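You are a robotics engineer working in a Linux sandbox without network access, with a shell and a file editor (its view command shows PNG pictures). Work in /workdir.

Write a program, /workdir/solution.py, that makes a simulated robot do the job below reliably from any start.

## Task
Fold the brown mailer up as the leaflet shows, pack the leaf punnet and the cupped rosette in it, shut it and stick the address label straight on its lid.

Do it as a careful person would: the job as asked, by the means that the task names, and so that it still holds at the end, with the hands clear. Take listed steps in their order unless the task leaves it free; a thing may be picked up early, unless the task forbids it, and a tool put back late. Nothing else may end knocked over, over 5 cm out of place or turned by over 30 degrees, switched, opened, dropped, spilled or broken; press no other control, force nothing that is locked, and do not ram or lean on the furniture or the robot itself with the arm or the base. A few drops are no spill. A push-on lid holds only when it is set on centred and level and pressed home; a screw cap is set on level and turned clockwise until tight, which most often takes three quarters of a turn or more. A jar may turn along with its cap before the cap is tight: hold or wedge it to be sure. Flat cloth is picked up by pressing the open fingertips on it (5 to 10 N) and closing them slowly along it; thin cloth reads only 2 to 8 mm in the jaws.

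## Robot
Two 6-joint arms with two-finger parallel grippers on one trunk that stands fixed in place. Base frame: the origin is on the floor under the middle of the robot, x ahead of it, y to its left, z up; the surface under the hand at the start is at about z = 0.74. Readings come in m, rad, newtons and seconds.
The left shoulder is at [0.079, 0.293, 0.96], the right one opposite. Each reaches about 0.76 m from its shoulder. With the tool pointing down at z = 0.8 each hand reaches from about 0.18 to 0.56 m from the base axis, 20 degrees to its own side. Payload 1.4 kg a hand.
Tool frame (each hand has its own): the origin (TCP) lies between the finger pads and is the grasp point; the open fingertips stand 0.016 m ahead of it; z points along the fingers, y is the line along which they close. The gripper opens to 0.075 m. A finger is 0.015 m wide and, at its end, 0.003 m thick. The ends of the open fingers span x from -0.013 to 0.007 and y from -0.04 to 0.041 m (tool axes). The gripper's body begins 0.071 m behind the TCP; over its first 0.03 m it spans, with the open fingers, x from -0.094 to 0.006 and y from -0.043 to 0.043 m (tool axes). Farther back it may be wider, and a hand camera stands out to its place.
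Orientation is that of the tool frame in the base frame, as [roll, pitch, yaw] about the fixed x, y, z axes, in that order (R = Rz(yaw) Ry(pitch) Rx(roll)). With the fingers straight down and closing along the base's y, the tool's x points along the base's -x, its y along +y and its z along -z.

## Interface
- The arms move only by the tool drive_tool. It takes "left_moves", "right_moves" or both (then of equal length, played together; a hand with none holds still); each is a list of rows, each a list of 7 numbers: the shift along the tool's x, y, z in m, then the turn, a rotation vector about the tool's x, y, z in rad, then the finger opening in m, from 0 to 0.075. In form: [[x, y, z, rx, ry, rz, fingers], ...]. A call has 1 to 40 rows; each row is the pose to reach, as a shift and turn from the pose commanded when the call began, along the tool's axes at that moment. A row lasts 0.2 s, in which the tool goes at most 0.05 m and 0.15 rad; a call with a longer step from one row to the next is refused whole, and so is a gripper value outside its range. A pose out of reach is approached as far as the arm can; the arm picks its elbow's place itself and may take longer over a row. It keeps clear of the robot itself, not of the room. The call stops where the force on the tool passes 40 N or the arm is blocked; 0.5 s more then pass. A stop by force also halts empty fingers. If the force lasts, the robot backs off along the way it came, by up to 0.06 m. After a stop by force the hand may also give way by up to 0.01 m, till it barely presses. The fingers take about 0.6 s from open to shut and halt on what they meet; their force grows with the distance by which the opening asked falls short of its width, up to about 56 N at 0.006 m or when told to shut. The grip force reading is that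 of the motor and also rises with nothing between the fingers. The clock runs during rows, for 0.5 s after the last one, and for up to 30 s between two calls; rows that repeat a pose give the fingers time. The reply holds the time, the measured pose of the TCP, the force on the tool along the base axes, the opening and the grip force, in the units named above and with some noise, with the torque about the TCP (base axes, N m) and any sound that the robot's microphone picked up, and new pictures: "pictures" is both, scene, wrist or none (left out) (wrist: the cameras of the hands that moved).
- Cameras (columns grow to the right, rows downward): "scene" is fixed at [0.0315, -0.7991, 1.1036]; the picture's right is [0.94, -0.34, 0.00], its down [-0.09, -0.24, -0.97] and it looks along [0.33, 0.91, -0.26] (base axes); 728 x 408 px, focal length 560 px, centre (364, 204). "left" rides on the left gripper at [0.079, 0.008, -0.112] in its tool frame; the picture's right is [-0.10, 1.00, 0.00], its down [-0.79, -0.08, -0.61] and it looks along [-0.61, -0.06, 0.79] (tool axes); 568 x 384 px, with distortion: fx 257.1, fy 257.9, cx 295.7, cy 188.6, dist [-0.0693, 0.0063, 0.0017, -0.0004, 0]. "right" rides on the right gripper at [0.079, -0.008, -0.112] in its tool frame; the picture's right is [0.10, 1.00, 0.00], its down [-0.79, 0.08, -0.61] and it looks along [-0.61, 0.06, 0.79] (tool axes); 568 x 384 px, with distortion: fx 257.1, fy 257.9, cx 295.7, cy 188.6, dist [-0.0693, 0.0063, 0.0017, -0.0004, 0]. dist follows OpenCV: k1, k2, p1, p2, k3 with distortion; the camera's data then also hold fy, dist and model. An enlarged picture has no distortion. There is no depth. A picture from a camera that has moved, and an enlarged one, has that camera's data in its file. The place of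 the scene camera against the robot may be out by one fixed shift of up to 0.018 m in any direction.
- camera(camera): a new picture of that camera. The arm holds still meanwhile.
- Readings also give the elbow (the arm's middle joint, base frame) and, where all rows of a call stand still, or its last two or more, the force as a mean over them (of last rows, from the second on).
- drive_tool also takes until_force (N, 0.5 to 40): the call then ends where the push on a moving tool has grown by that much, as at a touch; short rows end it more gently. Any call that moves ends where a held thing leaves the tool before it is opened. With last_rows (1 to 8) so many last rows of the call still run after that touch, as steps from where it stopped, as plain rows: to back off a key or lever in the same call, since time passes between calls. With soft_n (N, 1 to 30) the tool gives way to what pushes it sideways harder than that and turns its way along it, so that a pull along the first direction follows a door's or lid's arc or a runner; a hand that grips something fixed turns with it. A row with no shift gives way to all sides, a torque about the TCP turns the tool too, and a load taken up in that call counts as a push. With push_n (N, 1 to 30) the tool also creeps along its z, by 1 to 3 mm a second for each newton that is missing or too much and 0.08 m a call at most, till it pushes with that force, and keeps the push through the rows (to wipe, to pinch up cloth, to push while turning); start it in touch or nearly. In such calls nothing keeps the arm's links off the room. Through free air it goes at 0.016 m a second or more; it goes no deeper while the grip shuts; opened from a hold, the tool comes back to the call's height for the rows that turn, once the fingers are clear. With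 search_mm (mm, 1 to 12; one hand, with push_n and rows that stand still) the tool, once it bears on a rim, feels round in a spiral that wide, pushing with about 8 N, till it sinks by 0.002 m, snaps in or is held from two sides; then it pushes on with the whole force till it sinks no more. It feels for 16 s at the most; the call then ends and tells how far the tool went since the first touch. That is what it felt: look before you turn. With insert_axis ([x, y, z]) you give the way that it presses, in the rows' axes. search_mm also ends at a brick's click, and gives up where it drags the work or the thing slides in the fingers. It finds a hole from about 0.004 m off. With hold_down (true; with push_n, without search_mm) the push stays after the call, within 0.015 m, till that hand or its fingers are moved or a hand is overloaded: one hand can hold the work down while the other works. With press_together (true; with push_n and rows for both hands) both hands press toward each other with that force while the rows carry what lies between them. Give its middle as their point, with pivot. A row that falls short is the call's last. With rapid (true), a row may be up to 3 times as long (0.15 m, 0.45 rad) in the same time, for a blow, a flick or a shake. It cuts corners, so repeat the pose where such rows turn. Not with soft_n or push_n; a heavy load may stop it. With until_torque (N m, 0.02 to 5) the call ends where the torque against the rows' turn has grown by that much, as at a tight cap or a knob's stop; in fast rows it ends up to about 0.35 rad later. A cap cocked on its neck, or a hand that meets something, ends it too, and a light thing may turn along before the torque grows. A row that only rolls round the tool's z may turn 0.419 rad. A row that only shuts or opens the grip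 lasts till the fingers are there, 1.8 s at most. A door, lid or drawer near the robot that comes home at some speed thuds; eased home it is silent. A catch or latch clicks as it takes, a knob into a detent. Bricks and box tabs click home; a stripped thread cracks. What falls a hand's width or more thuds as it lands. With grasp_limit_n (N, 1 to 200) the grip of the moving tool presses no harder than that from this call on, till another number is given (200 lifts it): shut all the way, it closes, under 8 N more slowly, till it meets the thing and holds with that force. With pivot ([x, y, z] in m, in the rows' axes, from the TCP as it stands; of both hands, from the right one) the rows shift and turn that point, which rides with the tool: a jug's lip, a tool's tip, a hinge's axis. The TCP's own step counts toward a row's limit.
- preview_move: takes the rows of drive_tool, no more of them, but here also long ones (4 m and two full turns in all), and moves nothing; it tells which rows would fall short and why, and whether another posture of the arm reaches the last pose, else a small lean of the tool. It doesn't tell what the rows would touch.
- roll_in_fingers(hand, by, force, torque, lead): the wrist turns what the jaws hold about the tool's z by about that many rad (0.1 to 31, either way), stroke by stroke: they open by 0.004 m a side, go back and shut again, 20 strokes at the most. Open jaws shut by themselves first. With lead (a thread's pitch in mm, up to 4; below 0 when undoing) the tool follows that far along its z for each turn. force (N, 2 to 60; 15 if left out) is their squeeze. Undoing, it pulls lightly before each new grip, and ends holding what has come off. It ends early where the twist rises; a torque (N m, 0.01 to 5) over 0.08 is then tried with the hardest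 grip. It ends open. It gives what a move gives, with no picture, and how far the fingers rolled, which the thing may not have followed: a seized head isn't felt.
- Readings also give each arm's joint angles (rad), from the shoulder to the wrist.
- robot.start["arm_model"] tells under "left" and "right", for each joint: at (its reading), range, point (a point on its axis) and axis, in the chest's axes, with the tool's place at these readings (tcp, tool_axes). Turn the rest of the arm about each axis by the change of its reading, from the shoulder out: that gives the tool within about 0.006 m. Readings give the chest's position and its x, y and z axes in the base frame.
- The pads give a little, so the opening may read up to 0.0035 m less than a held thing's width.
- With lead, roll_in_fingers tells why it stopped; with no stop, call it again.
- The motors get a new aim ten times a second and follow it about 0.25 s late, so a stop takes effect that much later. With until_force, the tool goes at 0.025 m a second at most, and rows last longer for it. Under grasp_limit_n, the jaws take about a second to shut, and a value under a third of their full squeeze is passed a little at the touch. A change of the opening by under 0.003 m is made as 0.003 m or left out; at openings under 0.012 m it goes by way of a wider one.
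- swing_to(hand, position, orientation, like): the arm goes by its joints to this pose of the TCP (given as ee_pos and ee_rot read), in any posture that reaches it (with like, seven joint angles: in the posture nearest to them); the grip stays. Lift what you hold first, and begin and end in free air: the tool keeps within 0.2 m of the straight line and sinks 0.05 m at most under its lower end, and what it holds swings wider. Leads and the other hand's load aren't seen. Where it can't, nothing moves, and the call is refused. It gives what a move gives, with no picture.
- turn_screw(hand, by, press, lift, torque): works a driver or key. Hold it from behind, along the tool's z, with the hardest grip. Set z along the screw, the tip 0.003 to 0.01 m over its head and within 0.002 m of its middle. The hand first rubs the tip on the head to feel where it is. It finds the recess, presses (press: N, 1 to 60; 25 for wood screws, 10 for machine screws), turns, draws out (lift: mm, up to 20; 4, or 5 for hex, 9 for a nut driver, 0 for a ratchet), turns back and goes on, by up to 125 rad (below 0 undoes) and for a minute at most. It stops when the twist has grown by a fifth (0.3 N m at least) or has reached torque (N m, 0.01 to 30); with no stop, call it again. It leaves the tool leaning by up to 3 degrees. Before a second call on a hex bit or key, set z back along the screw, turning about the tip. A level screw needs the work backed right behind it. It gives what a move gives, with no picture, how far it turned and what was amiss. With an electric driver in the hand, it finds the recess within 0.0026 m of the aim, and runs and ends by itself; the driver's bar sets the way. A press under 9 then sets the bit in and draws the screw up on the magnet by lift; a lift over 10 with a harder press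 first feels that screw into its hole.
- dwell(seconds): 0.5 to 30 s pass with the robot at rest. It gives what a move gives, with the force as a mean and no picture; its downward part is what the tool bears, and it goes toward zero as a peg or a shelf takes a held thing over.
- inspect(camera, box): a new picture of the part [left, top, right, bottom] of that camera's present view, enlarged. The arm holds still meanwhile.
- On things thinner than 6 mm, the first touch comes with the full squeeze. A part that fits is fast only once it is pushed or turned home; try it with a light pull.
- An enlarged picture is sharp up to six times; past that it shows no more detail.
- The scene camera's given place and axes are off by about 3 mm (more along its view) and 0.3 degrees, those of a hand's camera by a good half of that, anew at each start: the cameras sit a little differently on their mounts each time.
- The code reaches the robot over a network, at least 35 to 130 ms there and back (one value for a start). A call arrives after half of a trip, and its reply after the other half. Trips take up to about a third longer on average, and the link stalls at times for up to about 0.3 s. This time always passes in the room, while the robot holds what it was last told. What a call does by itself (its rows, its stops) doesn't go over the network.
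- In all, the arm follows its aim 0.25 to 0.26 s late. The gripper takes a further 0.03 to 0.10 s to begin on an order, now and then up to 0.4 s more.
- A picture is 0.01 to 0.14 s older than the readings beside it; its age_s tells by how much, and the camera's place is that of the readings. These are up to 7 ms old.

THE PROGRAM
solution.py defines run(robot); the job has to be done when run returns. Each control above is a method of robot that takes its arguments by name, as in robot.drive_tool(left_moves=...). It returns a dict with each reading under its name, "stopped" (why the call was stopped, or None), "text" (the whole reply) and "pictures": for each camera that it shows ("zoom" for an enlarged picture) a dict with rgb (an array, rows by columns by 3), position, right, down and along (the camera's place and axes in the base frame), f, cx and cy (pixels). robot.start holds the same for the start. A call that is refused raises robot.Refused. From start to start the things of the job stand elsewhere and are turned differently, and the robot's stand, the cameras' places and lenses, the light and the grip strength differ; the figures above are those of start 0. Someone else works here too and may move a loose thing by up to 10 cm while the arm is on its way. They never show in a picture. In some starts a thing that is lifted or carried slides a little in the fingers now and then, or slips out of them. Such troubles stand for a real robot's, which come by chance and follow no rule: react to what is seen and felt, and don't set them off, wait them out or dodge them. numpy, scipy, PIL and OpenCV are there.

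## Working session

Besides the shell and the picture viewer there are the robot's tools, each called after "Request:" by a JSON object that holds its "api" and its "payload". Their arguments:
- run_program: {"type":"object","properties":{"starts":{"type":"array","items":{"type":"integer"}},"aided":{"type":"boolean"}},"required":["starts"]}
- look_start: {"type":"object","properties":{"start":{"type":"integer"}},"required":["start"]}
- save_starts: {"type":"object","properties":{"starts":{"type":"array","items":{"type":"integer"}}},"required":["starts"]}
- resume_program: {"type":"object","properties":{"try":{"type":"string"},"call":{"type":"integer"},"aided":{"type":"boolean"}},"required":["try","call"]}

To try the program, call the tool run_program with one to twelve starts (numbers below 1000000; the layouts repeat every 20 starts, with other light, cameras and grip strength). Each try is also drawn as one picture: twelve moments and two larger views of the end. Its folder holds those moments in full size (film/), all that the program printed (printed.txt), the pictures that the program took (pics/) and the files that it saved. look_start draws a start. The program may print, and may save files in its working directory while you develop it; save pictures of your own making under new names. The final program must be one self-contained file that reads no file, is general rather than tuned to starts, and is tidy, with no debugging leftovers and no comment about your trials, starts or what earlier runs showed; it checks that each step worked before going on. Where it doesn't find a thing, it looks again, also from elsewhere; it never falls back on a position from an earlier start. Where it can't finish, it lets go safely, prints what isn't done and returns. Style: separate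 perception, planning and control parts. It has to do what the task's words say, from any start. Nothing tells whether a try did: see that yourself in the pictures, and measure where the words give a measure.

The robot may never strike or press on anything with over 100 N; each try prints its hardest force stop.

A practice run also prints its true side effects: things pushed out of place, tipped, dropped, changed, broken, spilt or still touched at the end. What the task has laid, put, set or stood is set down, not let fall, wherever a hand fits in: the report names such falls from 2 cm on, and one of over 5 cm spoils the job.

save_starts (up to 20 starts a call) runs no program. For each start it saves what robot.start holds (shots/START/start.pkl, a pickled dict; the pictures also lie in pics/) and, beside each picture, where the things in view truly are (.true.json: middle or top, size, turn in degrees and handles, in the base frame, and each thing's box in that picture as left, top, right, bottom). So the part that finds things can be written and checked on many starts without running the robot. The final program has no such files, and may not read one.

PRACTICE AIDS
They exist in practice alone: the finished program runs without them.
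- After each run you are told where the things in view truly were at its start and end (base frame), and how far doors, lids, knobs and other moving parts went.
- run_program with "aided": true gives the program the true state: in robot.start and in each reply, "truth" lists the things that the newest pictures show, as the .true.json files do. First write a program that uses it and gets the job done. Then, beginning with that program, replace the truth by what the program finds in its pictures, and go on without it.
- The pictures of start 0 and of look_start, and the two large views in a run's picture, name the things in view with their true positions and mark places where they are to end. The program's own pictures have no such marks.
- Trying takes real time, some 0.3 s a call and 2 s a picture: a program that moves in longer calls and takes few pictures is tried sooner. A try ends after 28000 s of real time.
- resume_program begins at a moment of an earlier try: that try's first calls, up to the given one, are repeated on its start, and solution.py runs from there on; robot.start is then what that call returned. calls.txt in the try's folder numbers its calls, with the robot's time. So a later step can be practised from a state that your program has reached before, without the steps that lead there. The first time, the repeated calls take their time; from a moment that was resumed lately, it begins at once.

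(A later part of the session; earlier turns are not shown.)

View /workdir/dev/a.png

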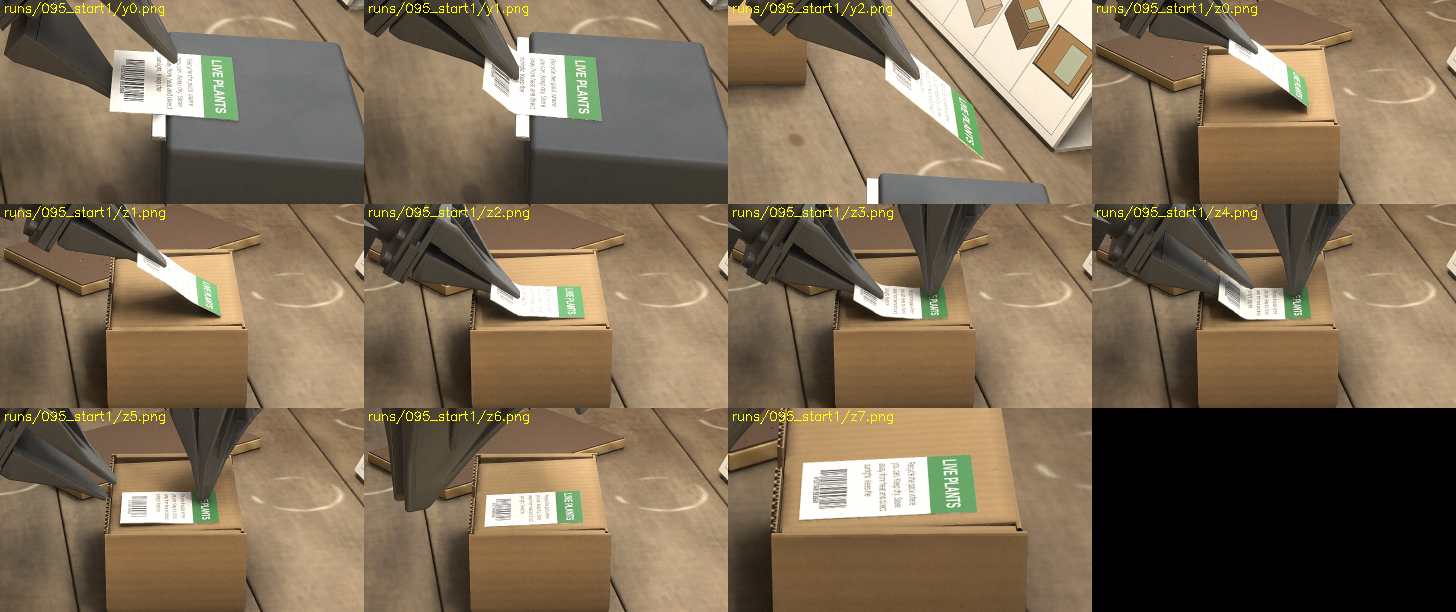

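```bash
cd /workdir; cat dev/common.py dev/e3.py dev/e12.py dev/e31.py dev/e33.py
```

```text
def mask_hands(p,arms):
    p.free[:4]=p.free[-4:]=0; p.free[:,:4]=p.free[:,-4:]=0
SHORT={'front wall':'F','back wall':'B','lid':'L','tuck flap':'T'}
for _s in('left','right'):
    for _n,_k in(('outer wall','o'),('wall top','t'),('inner wall','i'),('front ear','fe'),('back ear','be'),('lid wing','w')): SHORT[_s+' '+_n]=_s[0]+_k
def status(robot,rig,tag,cam='scene',box=None):
    p=rig.look(cam,box); T=robot.truth; m=T.get('brown mailer')
    print(tag,f'#{robot.calls}',' '.join(f"{SHORT[n]}={t['now']:.0f}" for n,t in sorted(T.items()) if n in SHORT and abs(t['now'])>0.4),m and (m['centre'],m['yaw'],m['tilt']))
    return p
def lean(yaw,toward=0.0,by=0.0):
    """blank-frame orientation: flare points along heading(yaw); body leans toward heading(toward)"""
    return from_rotvec(np.cross(Z,heading(toward*DEG))*by*DEG)@rot_z(yaw*DEG)@DOWN
def boxaround(robot,B,half=130,p=(0,0.03,0.04)):
    x,y=Picture(robot.start['pictures']['scene']).project(apply(B,p)) if 'scene' in robot.start['pictures'] else (0,0)
    return [x-half,y-half*0.56,x+half,y+half*0.56]
def angles(robot):
    T=robot.truth; return ' '.join(f"{SHORT[n]}={t['now']:.1f}" for n,t in sorted(T.items()) if n in SHORT and abs(t['now'])>0.25)
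def where(robot):
    m=robot.truth.get('brown mailer'); return m and (m['centre'],m['yaw'],m['tilt'])
def st(robot,tag='',pictures='both'):
    robot.drive_tool(left_moves=[[0,0,0,0,0,0,RIG['left'].opening]],right_moves=[[0,0,0,0,0,0,RIG['right'].opening]],pictures=pictures)
    print(tag,f'#{robot.calls}',angles(robot),where(robot))
LONG={'front wall':'front','back wall':'back','lid':'lid','tuck flap':'tuck'}
for _s in('left','right'):
    for _n,_k in(('outer wall','outer'),('wall top','top'),('inner wall','inner'),('front ear','front ear'),('back ear','back ear'),('lid wing','wing')): LONG[_s+' '+_n]=_s+' '+_k
TABLE=(shift([0.5,0,0.64]),cuboid(2,2,0.2))
def top_of(b): return apply(b[0],np.c_[b[1].corners,np.zeros(len(b[1].corners))])[:,2].max()
class Lab:
    """experiments in the box frame (mm), with truth for the box state"""
    def __init__(s,robot,rig,M,things): s.robot,s.rig,s.M,s.things=robot,rig,M,{n:(T,b if isinstance(b,Slab) else cuboid(*(2*np.array(b)))) for n,(T,b) in things.items()}
    def P(s,R,p,pt=TIP): return s.M.pose@tip_pose(R,np.array(p,float)*MM,pt)
    def F(s,f): return np.array(f,float)@s.M.pose[:3,:3].T
    def loc(s,h,pt=TIP): return (apply(inv(s.M.pose)@s.rig[h].tool(),pt)*1000).round(1)
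    def force(s,h): return (s.rig[h].force@s.M.pose[:3,:3]).round(1)
    def room(s,h,g=None):
        o=s.rig['left' if h=='right' else 'right']
        return Room(h,{'table':TABLE,'plinth':PLINTH}|s.things|s.M.boxes(),arm_balls(o.hand,inverse(o.hand,o.tool()),o.width),s.rig[h].width if g is None else g)
    def go(s,h,T,g=None):
        a=s.rig[h]; g=a.opening if g is None else g; q=inverse(h,T); assert a.margin(T)>0,('margin',a.margin(T),q)
        way=s.room(h,max(g,a.width)).way(inverse(h,a.goal),q)
        s.rig.play({h:s.rig.eased(h,s.rig.swing(h,[forward(h,q) for q in way]))},{h:g},{h:[0,0,0]})
    def path(s,h,Ts,speed=0.04,g=None,f=None,ease=True,**o):
        rows=s.rig.line(h,Ts,speed); rows=s.rig.eased(h,rows) if ease else rows
        return s.rig.play({h:rows},None if g is None else {h:g},None if f is None else {h:s.F(f)},**o)
    def hold(s,h,R,p,g,f=16):
        s.go(h,s.P(R,[p[0],p[1],35]),g); s.path(h,[s.P(R,[p[0],p[1],2])])
        s.rig.play({h:[s.rig[h].goal]*5},None,{h:[[0,0,-f*k] for k in (.2,.45,.7,1,1)]})
    def unhold(s,h,up=40):
        a=s.rig[h]; s.rig.play({h:[a.goal]*3+s.rig.line(h,[shift([0,0,up*MM])@a.goal],0.06)},None,{h:[a.push*.6,a.push*.3,[0,0,0]]})
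    def see(s,tag='',pictures='both',move=True):
        r=s.robot; r.drive_tool(**{h+'_moves':[[0,0,0,0,0,0,s.rig[h].opening]] for h in HANDS},pictures=pictures); s.take(move); print(tag,f'#{r.calls}',angles(r),(s.M.pose[:2,3]*1000).round(1),round(np.arctan2(s.M.pose[1,0],s.M.pose[0,0])/DEG,1),(where(r) or [0,0,'?'])[2])
    def take(s,move=True):
        T=s.robot.truth
        for n,t in T.items():
            if n in LONG: s.M.angles[LONG[n]]=t['now']*DEG
        if move and 'brown mailer' in T and T['brown mailer']['tilt']<2:
            m=T['brown mailer']; yaw=m['yaw']*DEG; yaw+=np.pi*(np.sin(yaw)>0); new=pose(rot_z(yaw),[*m['centre'][:2],0.7415])
            Q=Mailer(np.eye(4),s.M.angles).poses(); A=[np.zeros(3)]; Bs=[m['centre']]
            for n,t in T.items():
                if n in LONG and PANELS[LONG[n]].parent=='base' or n in LONG and all(abs(s.M.angles[x])<0.02 for x in lineage_of(LONG[n])):
                    k=LONG[n]; p=PANELS[k].crease+[0,(-0.081 if 'front' in k else 0.081) if 'ear' in k else 0.159 if 'wing' in k else 0,0]
                    A.append(apply(Q[k],p)); Bs.append(t['pivot'])
            A=np.array(A); Bs=np.array(Bs)
            r=least_squares(lambda x:np.r_[(A@rot_z(x[2]).T+[x[0],x[1],0]-Bs)[:,:2].ravel(),0.06*(x[2]-yaw)],[*m['centre'][:2],yaw]).x
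            s.M.pose=pose(rot_z(r[2]),[r[0],r[1],0.7415])
    def save(s,name): checkpoint(s.robot,name,s.rig,s.M,s.things)
def lab(robot):
    robot,rig,M,things=restore(robot); return Lab(robot,rig,M,things)
def FT(g,sign): return TIP+[0,sign*(g/2+0.0012),0]
def about(p,axis,a):
    R=from_rotvec(unit(axis)*a*DEG); p=np.array(p,float)*MM; return pose(R,p-R@p)
def check(L,h,Ts,g,tag=''):
    room=L.room(h,g); names=room.blocks.names+['other']; qs=[inverse(h,T) for T in Ts]
    if any(q is None for q in qs): print(tag,'UNREACHABLE'); return
    G=np.array([room.gaps(q) for q in qs]).min(0)
    print(tag,'margin %.2f'%min(L.rig[h].margin(T) for T in Ts),{n:int(x*1000) for n,x in zip(names,G) if x<0.015 and n not in PANELS and n!='table'})

PICS='wrist'
class Stroke:
    """stations: (T, push, mailer) in base frame"""
    def __init__(s,h,g,pt): s.h,s.g,s.pt,s.rows=h,g,pt,[]
    def add(s,T,f,M,cut=False,g=None): s.rows.append((T,np.array(f,float),M,cut,s.g if g is None else g))
    def sample(s,n=8): return [s.rows[int(k)] for k in np.linspace(0,len(s.rows)-1,n)]
    def balls(s): return np.vstack([arm_balls(s.h,inverse(s.h,r[0]),r[4]) for r in s.sample()])
def report(L,S,skip=()):
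    out={}; m=9
    for T,f,M,_,g in S.sample(14):
        q=inverse(S.h,T); m=min(m,L.rig[S.h].margin(T))
        if q is None: continue
        b=arm_balls(S.h,q,g); B=Blocks({'plinth':PLINTH}|L.things|M.boxes())
        for n,x in zip(B.names,B.gaps(b)): out[n]=min(out.get(n,1),x)
        far=np.linalg.norm(b[:,:3]-apply(T,S.pt),axis=1)>0.05; out['table']=min(out.get('table',1),(b[far,2]-b[far,3]).min()-0.74)
    print(' stroke margin %.2f'%m,{n:int(x*1000) for n,x in out.items() if x<0.01 and n not in skip})
def find_hold(L,h,strokes,spots,on,verbose=True):
    W=np.vstack([S.balls() for S in strokes]); boxes={'plinth':PLINTH}|L.things; B0=L.M.poses()
    for j,S in enumerate(strokes):
        for k,r in enumerate(S.sample(9)):
            Q=r[2].poses()
            for n,b in r[2].boxes().items():
                if top_of(b)>0.75: boxes[f'{n}{j}.{k}']=b
    Bl=Blocks(boxes); best=[]
    for u,v in spots:
        for yaw in range(-90,270,30):
            for toward,by,g in [(yaw,0,0.065),(yaw,15,0.065),(yaw,30,0.065),(yaw+180,20,0.065),(yaw+180,40,0.065),(yaw+180,55,0.065),(yaw,0,0),(yaw,25,0),(yaw+180,25,0),(yaw+180,50,0)]+[(yaw+d,b,0) for d in (90,-90,135,-135) for b in (25,45)]:
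                R=lean(yaw,toward,by); T=L.P(R,[u,v,2]); m=L.rig[h].margin(T)
                if m<0.25 or inverse(h,T)[2]<FOREARM_BEND+1.1: continue
                tips=np.array([u,v,0])+np.outer([1,-1],R[:,1]*g*500)
                if not all(on[0]<=t[0]<=on[1] and on[2]<=t[1]<=on[3] for t in tips): continue
                b=arm_balls(h,inverse(h,T),g); far=np.linalg.norm(b[:,:3]-apply(T,TIP),axis=1)>0.06
                g1=Bl.gaps(b).min(); g3=(b[far,2]-b[far,3]).min()-0.74
                if min(g1,g3)<0: continue
                g2=gap_between(b,W)
                best.append((min(g1*2,g2,g3*2,0.04)-by*0.0001+g*0.2,(u,v),yaw,toward,by,g,int(g1*1000),int(g2*1000),round(m,2)))
    best.sort(key=lambda b:-b[0]); b=best[0]
    if verbose: print(' hold',b[1:])
    return lean(*b[2:5]),b[1],b[5]
def run_stroke(L,S,up=25,start=True):
    rig=L.rig; h=S.h; T0=S.rows[0][0]
    if start: L.go(h,T0@shift([0,0,-up*MM]),S.rows[0][4]); L.path(h,[T0],0.03)
    rows=[]
    for k,r in enumerate(S.rows):
        rows.append(r)
        if r[3] or k==len(S.rows)-1:
            rig.play({h:[x[0] for x in rows]},{h:[x[4] for x in rows]},{h:[x[1] for x in rows]},**({'pictures':PICS} if r[3]==2 else {})); rows=[]
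            print('  ',L.loc(h,S.pt),(apply(inv(L.M.pose)@r[0],S.pt)*1000).round(0),L.force(h),*((angles(L.robot),where(L.robot)) if r[3]==2 else ()))
def back_off(L,h,d=40,way=None):
    a=L.rig[h]; T=a.goal; E=T@shift([0,0,-d*MM]) if way is None else shift(L.F(way)*MM)@T
    L.rig.play({h:[T]*2+L.rig.line(h,[E],0.04)},None,{h:[a.push*.5,a.push*0]})
def edge_lift(L,h,R,p,inward,hinge,axis,top,name,follow=0.0,C=5,Q=2.0,g=0.075,gap=6,cuts=()):
    inward=np.array(inward,float); p=np.array([p[0],p[1],-1.5]); sign=-np.sign(R[:,1]@inward); pt=FT(g,sign)
    S=Stroke(h,g,pt); P=lambda q:L.P(R,q,pt); M=L.M
    S.add(P(p-gap*inward+[0,0,4]),[0,0,0],M)
    for k,f in enumerate((1,2,2.5,2.5)): S.add(P(p-gap*inward),[0,0,-f],M,k==3)
    for j,k in enumerate(np.minimum(np.arange(1,9)/6,1)): S.add(P(p-gap*inward*(1-k)),L.F(C*k*inward-Z*(2.5-k)),M,j==7)
    r=np.linalg.norm(np.cross(unit(axis),p-hinge)); a=0; cuts=[*cuts,top]
    while a<top:
        a=min(top,a+min(1.5+a*r/57*0.25,6)/r*57.3); A=about(hinge,axis,a); q=apply(A,p*MM); t=unit(np.cross(axis,q-np.array(hinge)*MM)); cut=a>=cuts[0]
        if cut: cuts.pop(0)
        S.add(L.P(from_rotvec(unit(axis)*a*DEG*follow)@R,q/MM,pt),L.F(C*A[:3,:3]@inward+t*Q*min(1,a/10)),M.folded({name:a*DEG}),2*cut)
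    return S
BASE_SPOTS=[(u,v) for u in (-45,-20,0,20,45) for v in (-25,0,25)]; ON_BASE=(-70,70,-40,40)
def mix(A,B,t): return A@from_rotvec(np.clip(t,0,1)*to_rotvec(A.T@B))
def drive(L,h,R0,R1,p,inward,hinge,axis,top,name,C=3.5,Q=1.0,g=0.0,gap=7,cuts=(),deep=22,swap=(40,70)):
    """edge drive that slips behind the panel"""
    inward=unit(inward); p=np.array([p[0],p[1],-1.5]); hinge=np.array(hinge,float); pt=TIP
    if g: pt=FT(g,-np.sign(R0[:,1]@inward))
    S=Stroke(h,g,pt); P=lambda q:L.P(R0,q,pt); M=L.M
    S.add(P(p-gap*inward+[0,0,4]),[0,0,0],M)
    for k,f in enumerate((.7,1.4,2,2)): S.add(P(p-gap*inward),[0,0,-f],M,k==3)
    for j,k in enumerate(np.minimum(np.arange(1,9)/6,1)): S.add(P(p-gap*inward*(1-k)),L.F(C*k*inward-Z*(2-k)),M,j==7)
    radial=np.cross(np.cross(unit(axis),p-hinge),unit(axis)); r=np.linalg.norm(radial); a=0; cuts=[*cuts,top]
    while a<top:
        a=min(top,a+min(1.5+a*r/57*0.25,8)/r*57.3); A=about(hinge,axis,a); k=np.clip((a-swap[0])/(swap[1]-swap[0]),0,1)
        q=apply(A,(p-radial/r*deep*k)*MM); t=unit(np.cross(axis,q-hinge*MM)); cut=a>=cuts[0]
        if cut: cuts.pop(0)
        S.add(L.P(mix(R0,R1,(a-10)/(swap[1]-10)),q/MM,pt),L.F(C*(1-k)*A[:3,:3]@inward+t*Q*min(1,a/10)),M.folded({name:a*DEG}),2*cut)
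    return S
DRAG_SPOTS=[(s*u,v) for s in (1,-1) for u,v in ((50,0),(115,0),(180,0),(40,160),(50,-80))]
def flat_pose(x,y,yaw): return pose(rot_z(yaw*DEG),[x,y,.7415])
def find_drag(L,goal):
    B=L.M.pose; way=[blend(B,goal,t,np.zeros(3)) for t in (0,.5,1)]; Bl=[Blocks({'plinth':PLINTH}|L.things|raised(Mailer(W,L.M.angles))) for W in way]; opts={}
    for h in HANDS:
        s=1 if h=='right' else -1; opts[h]=[]
        for u,v in DRAG_SPOTS:
            if u*s<0 or (v>50 and L.M.angles['back']>0.1) or (v<-50 and L.M.angles['front']>0.1): continue
            best=None
            for yaw in (30,70,110,150,190,230):
                for toward,by in ((0,0),(-45,25),(-90,20),(0,20)):
                    R=B[:3,:3]@lean(90+s*(yaw-90),90+s*(toward-90),by); Ts=[tip_pose(R,apply(W,np.array([u,v,2])*MM)) for W in way]
                    m=min(L.rig[h].margin(T) for T in Ts)
                    if m<0.25 or min(inverse(h,T)[2] for T in Ts)<FOREARM_BEND+1.15: continue
                    b=[arm_balls(h,inverse(h,T),0) for T in Ts]; g=min(x.gaps(y).min() for x,y in zip(Bl,b))
                    opts[h].append((min(g,0.03)+0.01*min(m,.5)-by*1e-4,(u,v),R,b))
        opts[h]=sorted(opts[h],key=lambda o:-o[0])
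        opts[h]=[o for k,o in enumerate(opts[h]) if sum(p[1]==o[1] for p in opts[h][:k])<3]
    best=max(((min(a[0],b[0],min(gap_between(x,y) for x,y in zip(a[3],b[3]))-0.01)+0.03*min(np.hypot(*np.subtract(a[1],b[1]))/230,1),a,b) for a in opts['left'] for b in opts['right']),key=lambda x:x[0])
    print(' drag',round(best[0],3),best[1][1],best[2][1]); return dict(zip(HANDS,(best[1][1:3],best[2][1:3])))
def drag(L,goal,f=13):
    rig=L.rig; B=L.M.pose; G=find_drag(L,goal); P=lambda h,W,w:tip_pose(G[h][1],apply(W,np.array([*G[h][0],w])*MM))
    for h in HANDS: L.go(h,P(h,B,30),0.0)
    rig.play({h:rig.eased(h,rig.line(h,[P(h,B,3)],0.04)) for h in HANDS})
    rig.play({h:[P(h,B,1.5)]*3 for h in HANDS},None,{h:[[0,0,-f*k] for k in (.4,.8,1)] for h in HANDS})
    d={h:apply(P(h,goal,0),TIP)-apply(P(h,B,0),TIP) for h in HANDS}; n=int(max(np.linalg.norm(x) for x in d.values())/0.008)+3
    rig.play({h:[P(h,blend(B,goal,min(1,k/n),np.zeros(3)),1.5) for k in range(1,n+3)] for h in HANDS},None,{h:-f*Z+0.42*f*unit(d[h]) for h in HANDS})
    print(' lag',[(rig[h].lag()*1000).round(1) for h in HANDS],[rig[h].force for h in HANDS])
    now={h:tip_pose(G[h][1],[*rig[h].tip()[:2],0.743]) for h in HANDS}
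    rig.play({h:[now[h]]*3+[shift([0,0,z])@now[h] for z in (.004,.012,.03,.05,.06)] for h in HANDS},None,{h:[[0,0,-f],[0,0,-f/2],[0,0,0]] for h in HANDS})
def padR(trace,out,lam,tau):
    """flare along heading trace; pad plane leans by lam toward heading(out side); twist tau toward camera side (+) """
    o=heading((trace+90)*DEG); o*=np.sign(o@heading(out*DEG)); R=from_rotvec(np.cross(Z,o)*lam*DEG)@rot_z(trace*DEG)@DOWN
    return R@rot_y(-tau*DEG)
def scoop(L,h,keys,p,inward,hinge,axis,name,gap=8,corner=-1):
    """keys: (angle,trace,lam,tau,C,Q,deep,g,n rows,cut)"""
    out=inward+180; inward=heading(inward*DEG); p=np.array([p[0],p[1],-1.2]); hinge=np.array(hinge,float); k0=np.array(keys[0][:8],float)
    R0=padR(k0[1],out,k0[2],k0[3]); PT=lambda g:TIP+[corner*0.0052,-np.sign(R0[:,1]@inward)*g/2*MM,0]; pt=PT(k0[7])
    S=Stroke(h,k0[7]*MM,pt); P=lambda q:L.P(R0,q,pt); M=L.M
    S.add(P(p-gap*inward+[0,0,4]),[0,0,0],M)
    for k,f in enumerate((.7,1.4,2,2)): S.add(P(p-gap*inward),[0,0,-f],M,k==3)
    for j,k in enumerate(np.minimum(np.arange(1,9)/6,1)): S.add(P(p-gap*inward*(1-k)),L.F(k0[4]*k*inward-Z*(2-k)),M,j==7)
    radial=np.cross(np.cross(unit(axis),p-hinge),unit(axis))
    for key in keys[1:]:
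        k1=np.array(key[:8],float)
        for j in range(1,key[8]+1):
            a,tr,lam,tau,C,Q,deep,g=k0+(k1-k0)*j/key[8]; A=about(hinge,axis,a); q=apply(A,(p+inward*deep)*MM); t=unit(np.cross(axis,q-hinge*MM))
            S.add(L.P(padR(tr,out,lam,tau),q/MM,PT(g)),L.F(C*A[:3,:3]@inward+t*Q),M.folded({name:a*DEG}),key[9]*(j==key[8]),g*MM)
        k0=k1
    return S
def sweepk(L,h,name,keys,g=0.0,pt=TIP):
    """keys: (angle,R,(u,v,w) on the flat panel,Q,n,cut)"""
    S=Stroke(h,g,pt)
    for k0,k1 in zip(keys[:1]+keys[:-1],keys):
        for j in range(1,k1[4]+1):
            t=j/k1[4]; a,p,Q=[(1-t)*np.array(k0[i],float)+t*np.array(k1[i],float) for i in (0,2,3)]
            M=L.M.folded({name:a*DEG}); T=M.poses()[name]; S.add(tip_pose(L.M.pose[:3,:3]@mix(k0[1],k1[1],t),apply(T,p*MM),pt),T[:3,2]*Q,M,k1[5]*(j==k1[4]))
    return S
def raised(M): return {n:b for n,b in M.boxes().items() if top_of(b)>0.75}
def sweep(L,h,R,name,p,A,g=0.0,Q=1.0,cuts=(),back=None,step=10,pt=TIP,R1=None,hold=2,also={}):
    """tip follows the point p (flat coords, w<0 behind) of panel `name` through the angles A"""
    S=Stroke(h,g,pt); cuts=list(cuts); P=PANELS[name]; r=abs((np.array(p)*MM-P.crease)@P.outward); n=int((A[1]-A[0])*DEG*r/(step*MM))+1
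    def add(a,Q,cut,k):
        M=L.M.folded({name:a*DEG}|also); T=M.poses()[name]; S.add(tip_pose(L.M.pose[:3,:3]@(R if R1 is None else mix(R,R1,k)),apply(T,np.array(p)*MM),pt),T[:3,2]*Q,M,cut)
    for k in np.linspace(0,1,n+1):
        a=A[0]+k*(A[1]-A[0]); cut=bool(cuts) and a>=cuts[0]
        if cut: cuts.pop(0)
        add(a,Q*min(1,k*4),2*cut,k)
    for j in range(hold): add(A[1],Q,2*(j==hold-1),1)
    if back is not None:
        for a in np.linspace(A[1],back,int(n*(A[1]-back)/(A[1]-A[0])/1.5)+2)[1:]: add(a,0,0,(a-A[0])/(A[1]-A[0]))
    return S
def enter(L,S,way,speed=0.04):
    T=S.rows[0][0]; L.go(S.h,shift(L.F(way)*MM)@T,S.rows[0][4]); L.path(S.h,[T],speed,ease=False); run_stroke(L,S,start=False)
def park(L,h):
    s=1 if h=='right' else -1; L.go(h,tip_pose(rot_z(s*0.3)@DOWN,[0.28,-s*0.33,0.93]))

def lineage_of(n):
    n=PANELS[n].parent; return [] if n is None else [n]+lineage_of(n)

def follow(L,h,name,keys,M=None):
    """keys: (angle,R,(u,v,w) on the flat panel,tool point mm rel. TIP (x,side,back),(C,Q),g mm,n,cut); R in level box frame"""
    S=Stroke(h,keys[0][5]*MM,TIP); M0=M or L.M; P=PANELS[name]
    for k0,k1 in zip(keys[:1]+keys[:-1],keys):
        for j in range(1,k1[6]+1):
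            t=j/k1[6]; a,p,c,F,g=[(1-t)*np.array(k0[i],float)+t*np.array(k1[i],float) for i in (0,2,3,4,5)]
            M=M0.folded({name:a*DEG}); T=M.poses()[name]; pt=TIP+np.array([c[0],c[1]*g/2,-c[2]])*MM
            S.add(tip_pose(L.M.pose[:3,:3]@mix(k0[1],k1[1],t),apply(T,p*MM),pt),T[:3,:3]@(Z*F[1]-P.outward*F[0]),M,k1[7]*(j==k1[6]),g*MM)
    return S
def bend(S): return round(min(inverse(S.h,r[0])[2] if inverse(S.h,r[0]) is not None else 0 for r in S.rows)-FOREARM_BEND,2)
def vhold(L,h,u0,al,b=14,sig=30,g=0.075):
    s=1 if h=='left' else -1; al*=DEG; d=-b*np.cos(al)+np.sqrt((g*1000+2.5)**2-(b*np.sin(al))**2); psi=np.arctan2(d*np.sin(al),b+d*np.cos(al))
    R=rot_x(-psi)@rot_y(-s*sig*DEG)@rot_z(0 if s>0 else np.pi)@DOWN; pt=TIP+[0.004,np.sign(R[1,1])*(g/2+0.0012),0]
    return L.P(R,[u0,49+b,1.5],pt),Mailer(L.M.pose@about((0,49,0),-X,al/DEG),L.M.angles|{'back':al})

def family(name): return [n for n in PANELS if n==name or name in lineage_of(n)]
def touch(S,name,sink=0.002,verbose=True,only=None):
    """pull each row back along the panel normal till the hand only just touches the moving panels"""
    out=[]; log=[]
    for T,f,M,cut,g in S.rows:
        Q=M.poses(); B=Blocks({n:(Q[n],PANELS[n].slab) for n in only or family(name)}); n=Q[name][:3,2]; b=moved_balls(T,hand_balls(S.h,g))
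        for d in np.arange(0,0.12,0.001):
            D=B.distances(b-np.r_[n*d,0])
            if D.min()>-sink: break
        i,j=np.unravel_index(D.argmin(),D.shape); c=apply(inv(Q[B.names[i]]),b[j,:3]-n*d)*1000
        log.append(f"{M.angles[name]/DEG:.0f}:{B.names[i][-4:]}({c[0]:.0f},{c[1]:.0f})-{d*1000:.0f}"); out.append((shift(-n*d)@T,f,M,cut,g))
    if verbose: print(' '.join(log[::max(1,len(log)//12)]))
    S.rows=out; return S

def mask_hands(p,arms):
    g=p.rgb.astype(np.float32); s=(g[...,0]-g[...,2])/(g[...,0]+g[...,2]+10); d=(cv2.GaussianBlur(s,(0,0),1.5)<0.08).astype(np.uint8)
    if p.hand and p.dist is not None:
        d[:130]=0; d[265:]=1; p.free=(cv2.dilate(d,np.ones((9,9)))==0).astype(np.float32)
    p.free[:4]=p.free[-4:]=0; p.free[:,:4]=p.free[:,-4:]=0

def survey(rig):
    table=0.74
    park={h:tip_pose(rot_z(s*0.3)@DOWN,[0.30,-s*0.27,0.93]) for h,s in (('left',-1),('right',1))}
    rig.play({h:rig.eased(h,rig.swing(h,[park[h]])) for h in HANDS},{h:OPEN for h in HANDS})
    sight=[]; blank=None; lags={h:[] for h in HANDS}
    for h,s in (('right',1),('left',-1)):
        arm=rig[h]
        T=tip_pose(rot_z(s*1.0)@rot_y(-0.2)@DOWN,[0.29,-s*0.16,0.94])
        rig.play({h:rig.eased(h,rig.swing(h,[T]))}); p=rig.look(h)
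        fits=[fit_blank(p,B,0) for B in search_blank(p,table)]; f=max(fits,key=lambda f:f.matched)
        print(h,[(x.matched,round(x.share,2)) for x in fits])
        assert f.good
        sight.append((p,f))
        if blank is None:
            B=p.pose@f.pose; blank=pose(rot_z(np.arctan2(B[1,0],B[0,0])),[B[0,3],B[1,3],table+CARD/2])
        cal,blank=calibrate(sight,blank,table); arm.calibration=cal[h]; arm.goal=arm.tool()
        for k,(yaw,tx,ty,u,v,w) in enumerate(((0.9,0,-0.3,0.12,-0.02,0.13),(1.5,0.3,-0.1,0.1,0.06,0.09),(1.7,-0.4,-0.5,0.07,0.05,0.1),(0.9,-0.5,-0.1,0.04,0.0,0.08),(0.1,-0.2,-0.4,0.02,-0.02,0.11),(0.1,0.5,-0.2,0.0,0.0,0.07),(0.7,0.35,-0.55,0.05,0.0,0.06),(1.0,0,0,0.1,0.0,0.07))):
            T=tip_pose(rot_z(s*yaw)@rot_y(ty)@rot_x(s*tx)@DOWN,apply(blank,[s*u,v,w]))
            if arm.margin(T)<0.05: print('skip',k); continue
            rig.play({h:rig.eased(h,rig.swing(h,[T]))}); p=rig.look(h)
            lags[h].append((arm.sense.copy(),arm.shortfall()))
            f=fit_blank(p,blank,(3.2 if k<2 else 1.6)*DEG); D=untwist(inv(p.pose)@blank@inv(f.pose))
            print(h,k,f.matched,round(f.share,2),'pred err',(D[:3]*1000).round(1),(D[3:]/DEG).round(2),'short',(arm.shortfall()*arm.sense/DEG).round(1))
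            if f.good: sight.append((p,f))
            if k<3 or k==7: cal,blank=calibrate(sight,blank,table); arm.calibration=cal[h]; arm.goal=arm.calibration.tool(arm.aim,0)
        arm.friction+=np.median([a*b for a,b in lags[h]],0); print('friction',arm.friction/DEG)
        rig.play({h:rig.eased(h,rig.swing(h,[park[h]]))})
    cal,blank=calibrate(sight,blank,table)
    for h in HANDS: rig[h].calibration=cal[h]; rig[h].goal=cal[h].tool(rig[h].aim,0); print(h,cal[h].values[:15]/DEG,cal[h].values[15:18]*1000)
    print('blank',blank[:3,3]*1000,np.arctan2(blank[1,0],blank[0,0])/DEG)
    return blank

def run(robot):
    robot=Spy(robot); rig=Rig(robot); blank=survey(rig)
    checkpoint(robot,'cal',rig,blank)
    h='right'; arm=rig[h]; cam=Picture(robot.start['pictures']['scene'])
    for which,g in (('y',0.075),('x',0.075),('x',0.0)):
        p=np.array([0.36,-0.36,0.93]); d=unit(cam.pose[:3,3]-p-[0,0,0.04]); z=unit(-Z+d*d[2])
        R=axes(z,np.cross(d,z)*-1 if which=='y' else d)
        if arm.margin(tip_pose(R,p))<0: R=R@rot_z(np.pi)
        rig.play({h:rig.eased(h,rig.swing(h,[tip_pose(R,p)]))},{h:g}); rig.settle(h)
        x,y=cam.project(p+[0,0,0.07]); z1=rig.look('scene',[x-150,y-85,x+150,y+85]); x,y=cam.project(p+[0,0,0.02]); z2=rig.look('scene',[x-62,y-35,x+62,y+35])
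        keep(f'por_{which}{g}',(z1,z2,arm.tool(),rig.look(h)))
    rng=np.random.default_rng(0); R=rot_z(1.0)@rot_y(-0.3)@DOWN; p=apply(blank,[0.1,0,0.06])
    rig.play({h:rig.eased(h,rig.swing(h,[tip_pose(R,p)]))})
    for k in range(16):
        d=unit(rng.normal(size=3))*(0.03,0.01,0.004,0.002)[k//4]; p=p+d*[1,1,0.6]
        rig.move(h,tip_pose(R,p),speed=0.04); a=arm.lag()*1000; n=robot.calls; rig.settle(h); print(a.round(1),(arm.lag()*1000).round(1),robot.calls-n,(arm.bias/DEG).round(1))
PICS='both'
def front(L,M):
    R=padR(180,270,12,20); R2=padR(180,270,5,25); sd=-np.sign(R[1,1]); E=(45,-112.9,-1.5)
    S=follow(L,'right','front',[(0,R,(45,-124,-8),(0,sd,22),(0,0),50,1,0),(0,R,E,(0,sd,22),(3,1),50,5,0),(0,R,E,(0,sd,22),(3,2),50,2,2),(30,R,E,(0,sd,22),(2.5,3.5),50,6,2),(70,R,E,(0,sd,22),(0,3.5),36,6,0),(100,R2,E,(0,sd,18),(0,3.5),24,5,0),(100,R2,E,(0,sd,18),(0,3.5),24,1,2),(70,R,E,(0,sd,22),(0,1),36,5,0),(30,R,E,(0,sd,22),(0,0),50,6,0)],M)
    return S
def plan(L):
    for al in (28,):
      for sig in (35,42):
        T,M=vhold(L,'left',-45,al,sig=sig); S=front(L,M); report(L,S); q=inverse('left',T); b=arm_balls('left',q,.075)
        print(al,sig,bend(S),L.rig['left'].margin(T),q[2]-FOREARM_BEND,gap_between(b,S.balls()),{n:int(x*1000) for n,x in zip(PANELS,Blocks(M.boxes()).gaps(b)) if x<0.01},Blocks(L.things).gaps(b))
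def run(robot):
    L=lab(robot); robot,rig=L.robot,L.rig; h='right'
    if rig['left'].push[2]<-1: L.unhold('left')
    park(L,'right'); L.see('start')
    T,M=vhold(L,'left',-45,28,sig=42); L.go('left',shift([0,0,.045])@T,.075); L.path('left',[T],0.025)
    rig.play({'left':[T]*5},None,{'left':[[0,0,-24*k] for k in (.2,.45,.7,1,1)]}); flat=L.M; L.see('rocked',move=False); print(where(robot),rig['left'].lag()*1000)
    S=front(L,M); L.M=M; L.go(h,shift([0,0,.035])@S.rows[0][0],.05); L.M=flat; L.path(h,[S.rows[0][0]]); run_stroke(L,S,start=False); back_off(L,h,way=(10,-10,55)); L.unhold('left',60); L.see('released'); L.save('f1')
def carry(L,h,goal):
    T=goal@inv(L.M.pose)@L.rig[h].goal; L.path(h,[T],0.06); L.M=L.M.placed(goal)
def side(L,h):
    o=other(h); S=L.plan(h,roll_side(L.M,h)); n=stops(S); T0=L.rig[o].goal; a=L.rig[h]
    L.unhold(o,19); L.M.angles[h+' outer']=7*DEG; L.run(part(S,0,n[0])); L.path(o,[T0]); L.press(o,20); L.see('down')
    L.run(part(S,n[0],None),False); L.save(h+'round'); L.rig.grip(h,0.0,8,grasp_limit_n=8); L.see('squeezed'); print(a.width,L.rig.reply[h+'_grip_force'],L.loc(h))
    L.path(h,[shift([0,0,-0.010])@a.goal],0.015,f=[0,0,-14]); L.see('stroked'); print(a.width,L.loc(h),L.force(h))
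    L.rig.play({h:[a.goal]*2},None,{h:[0,0,0]}); L.rig.grip(h,0.013,grasp_limit_n=200); L.see('13'); L.rig.grip(h,0.03); L.see('open');  L.save(h+'sq')
    L.run(L.plan(h,press_ridge(L.M,h,18)),False); L.see('ridge'); L.save(h+'side')
def run(robot):
    L=lab(robot); side(L,'left')
def carry(L,h,goal):
    T=goal@inv(L.M.pose)@L.rig[h].goal; L.path(h,[T],0.06); L.M=L.M.placed(goal)
def side(L,h):
    o=other(h); S=L.plan(h,roll_side(L.M,h)); n=stops(S); T0=L.rig[o].goal; a=L.rig[h]
    L.unhold(o,21); L.M.angles[h+' outer']=7*DEG; L.run(part(S,0,n[0])); L.path(o,[T0]); L.press(o,20); L.see('down')
    L.run(part(S,n[0],None),False); L.save(h+'round'); L.rig.grip(h,0.0,8,grasp_limit_n=8); L.see('squeezed'); print(a.width,L.rig.reply[h+'_grip_force'],L.loc(h))
    L.path(h,[shift([0,0,-0.010])@a.goal],0.015,f=[0,0,-14]); L.see('stroked'); print(a.width,L.loc(h),L.force(h))
    L.rig.play({h:[a.goal]*2},None,{h:[0,0,0]}); L.rig.grip(h,0.013,grasp_limit_n=200); L.see('13'); L.rig.grip(h,0.03); L.see('open');  L.save(h+'sq')
    L.run(L.plan(h,press_ridge(L.M,h,18)),False); L.see('ridge'); L.save(h+'side')
def run(robot):
    L=lab(robot); a=L.rig['right']; rng=np.random.default_rng(0)
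    for k in range(5):
        L.go('right',L.P(lean(rng.uniform(60,130),rng.uniform(-90,30),rng.uniform(10,45)),np.array([150,0,130])+rng.uniform(-30,30,3)),0); print((a.lag()*1000).round(1),end='')
    side(L,'right'); L.park('right')
    L.rig.play({'left':[L.rig['left'].goal]*3},None,{'left':[0,0,0]}); L.rig.grip('left',.036); L.path('left',[L.rig['left'].goal@shift([0,0,-.06])]); L.park('left'); L.see('tray'); L.save('tray')
```

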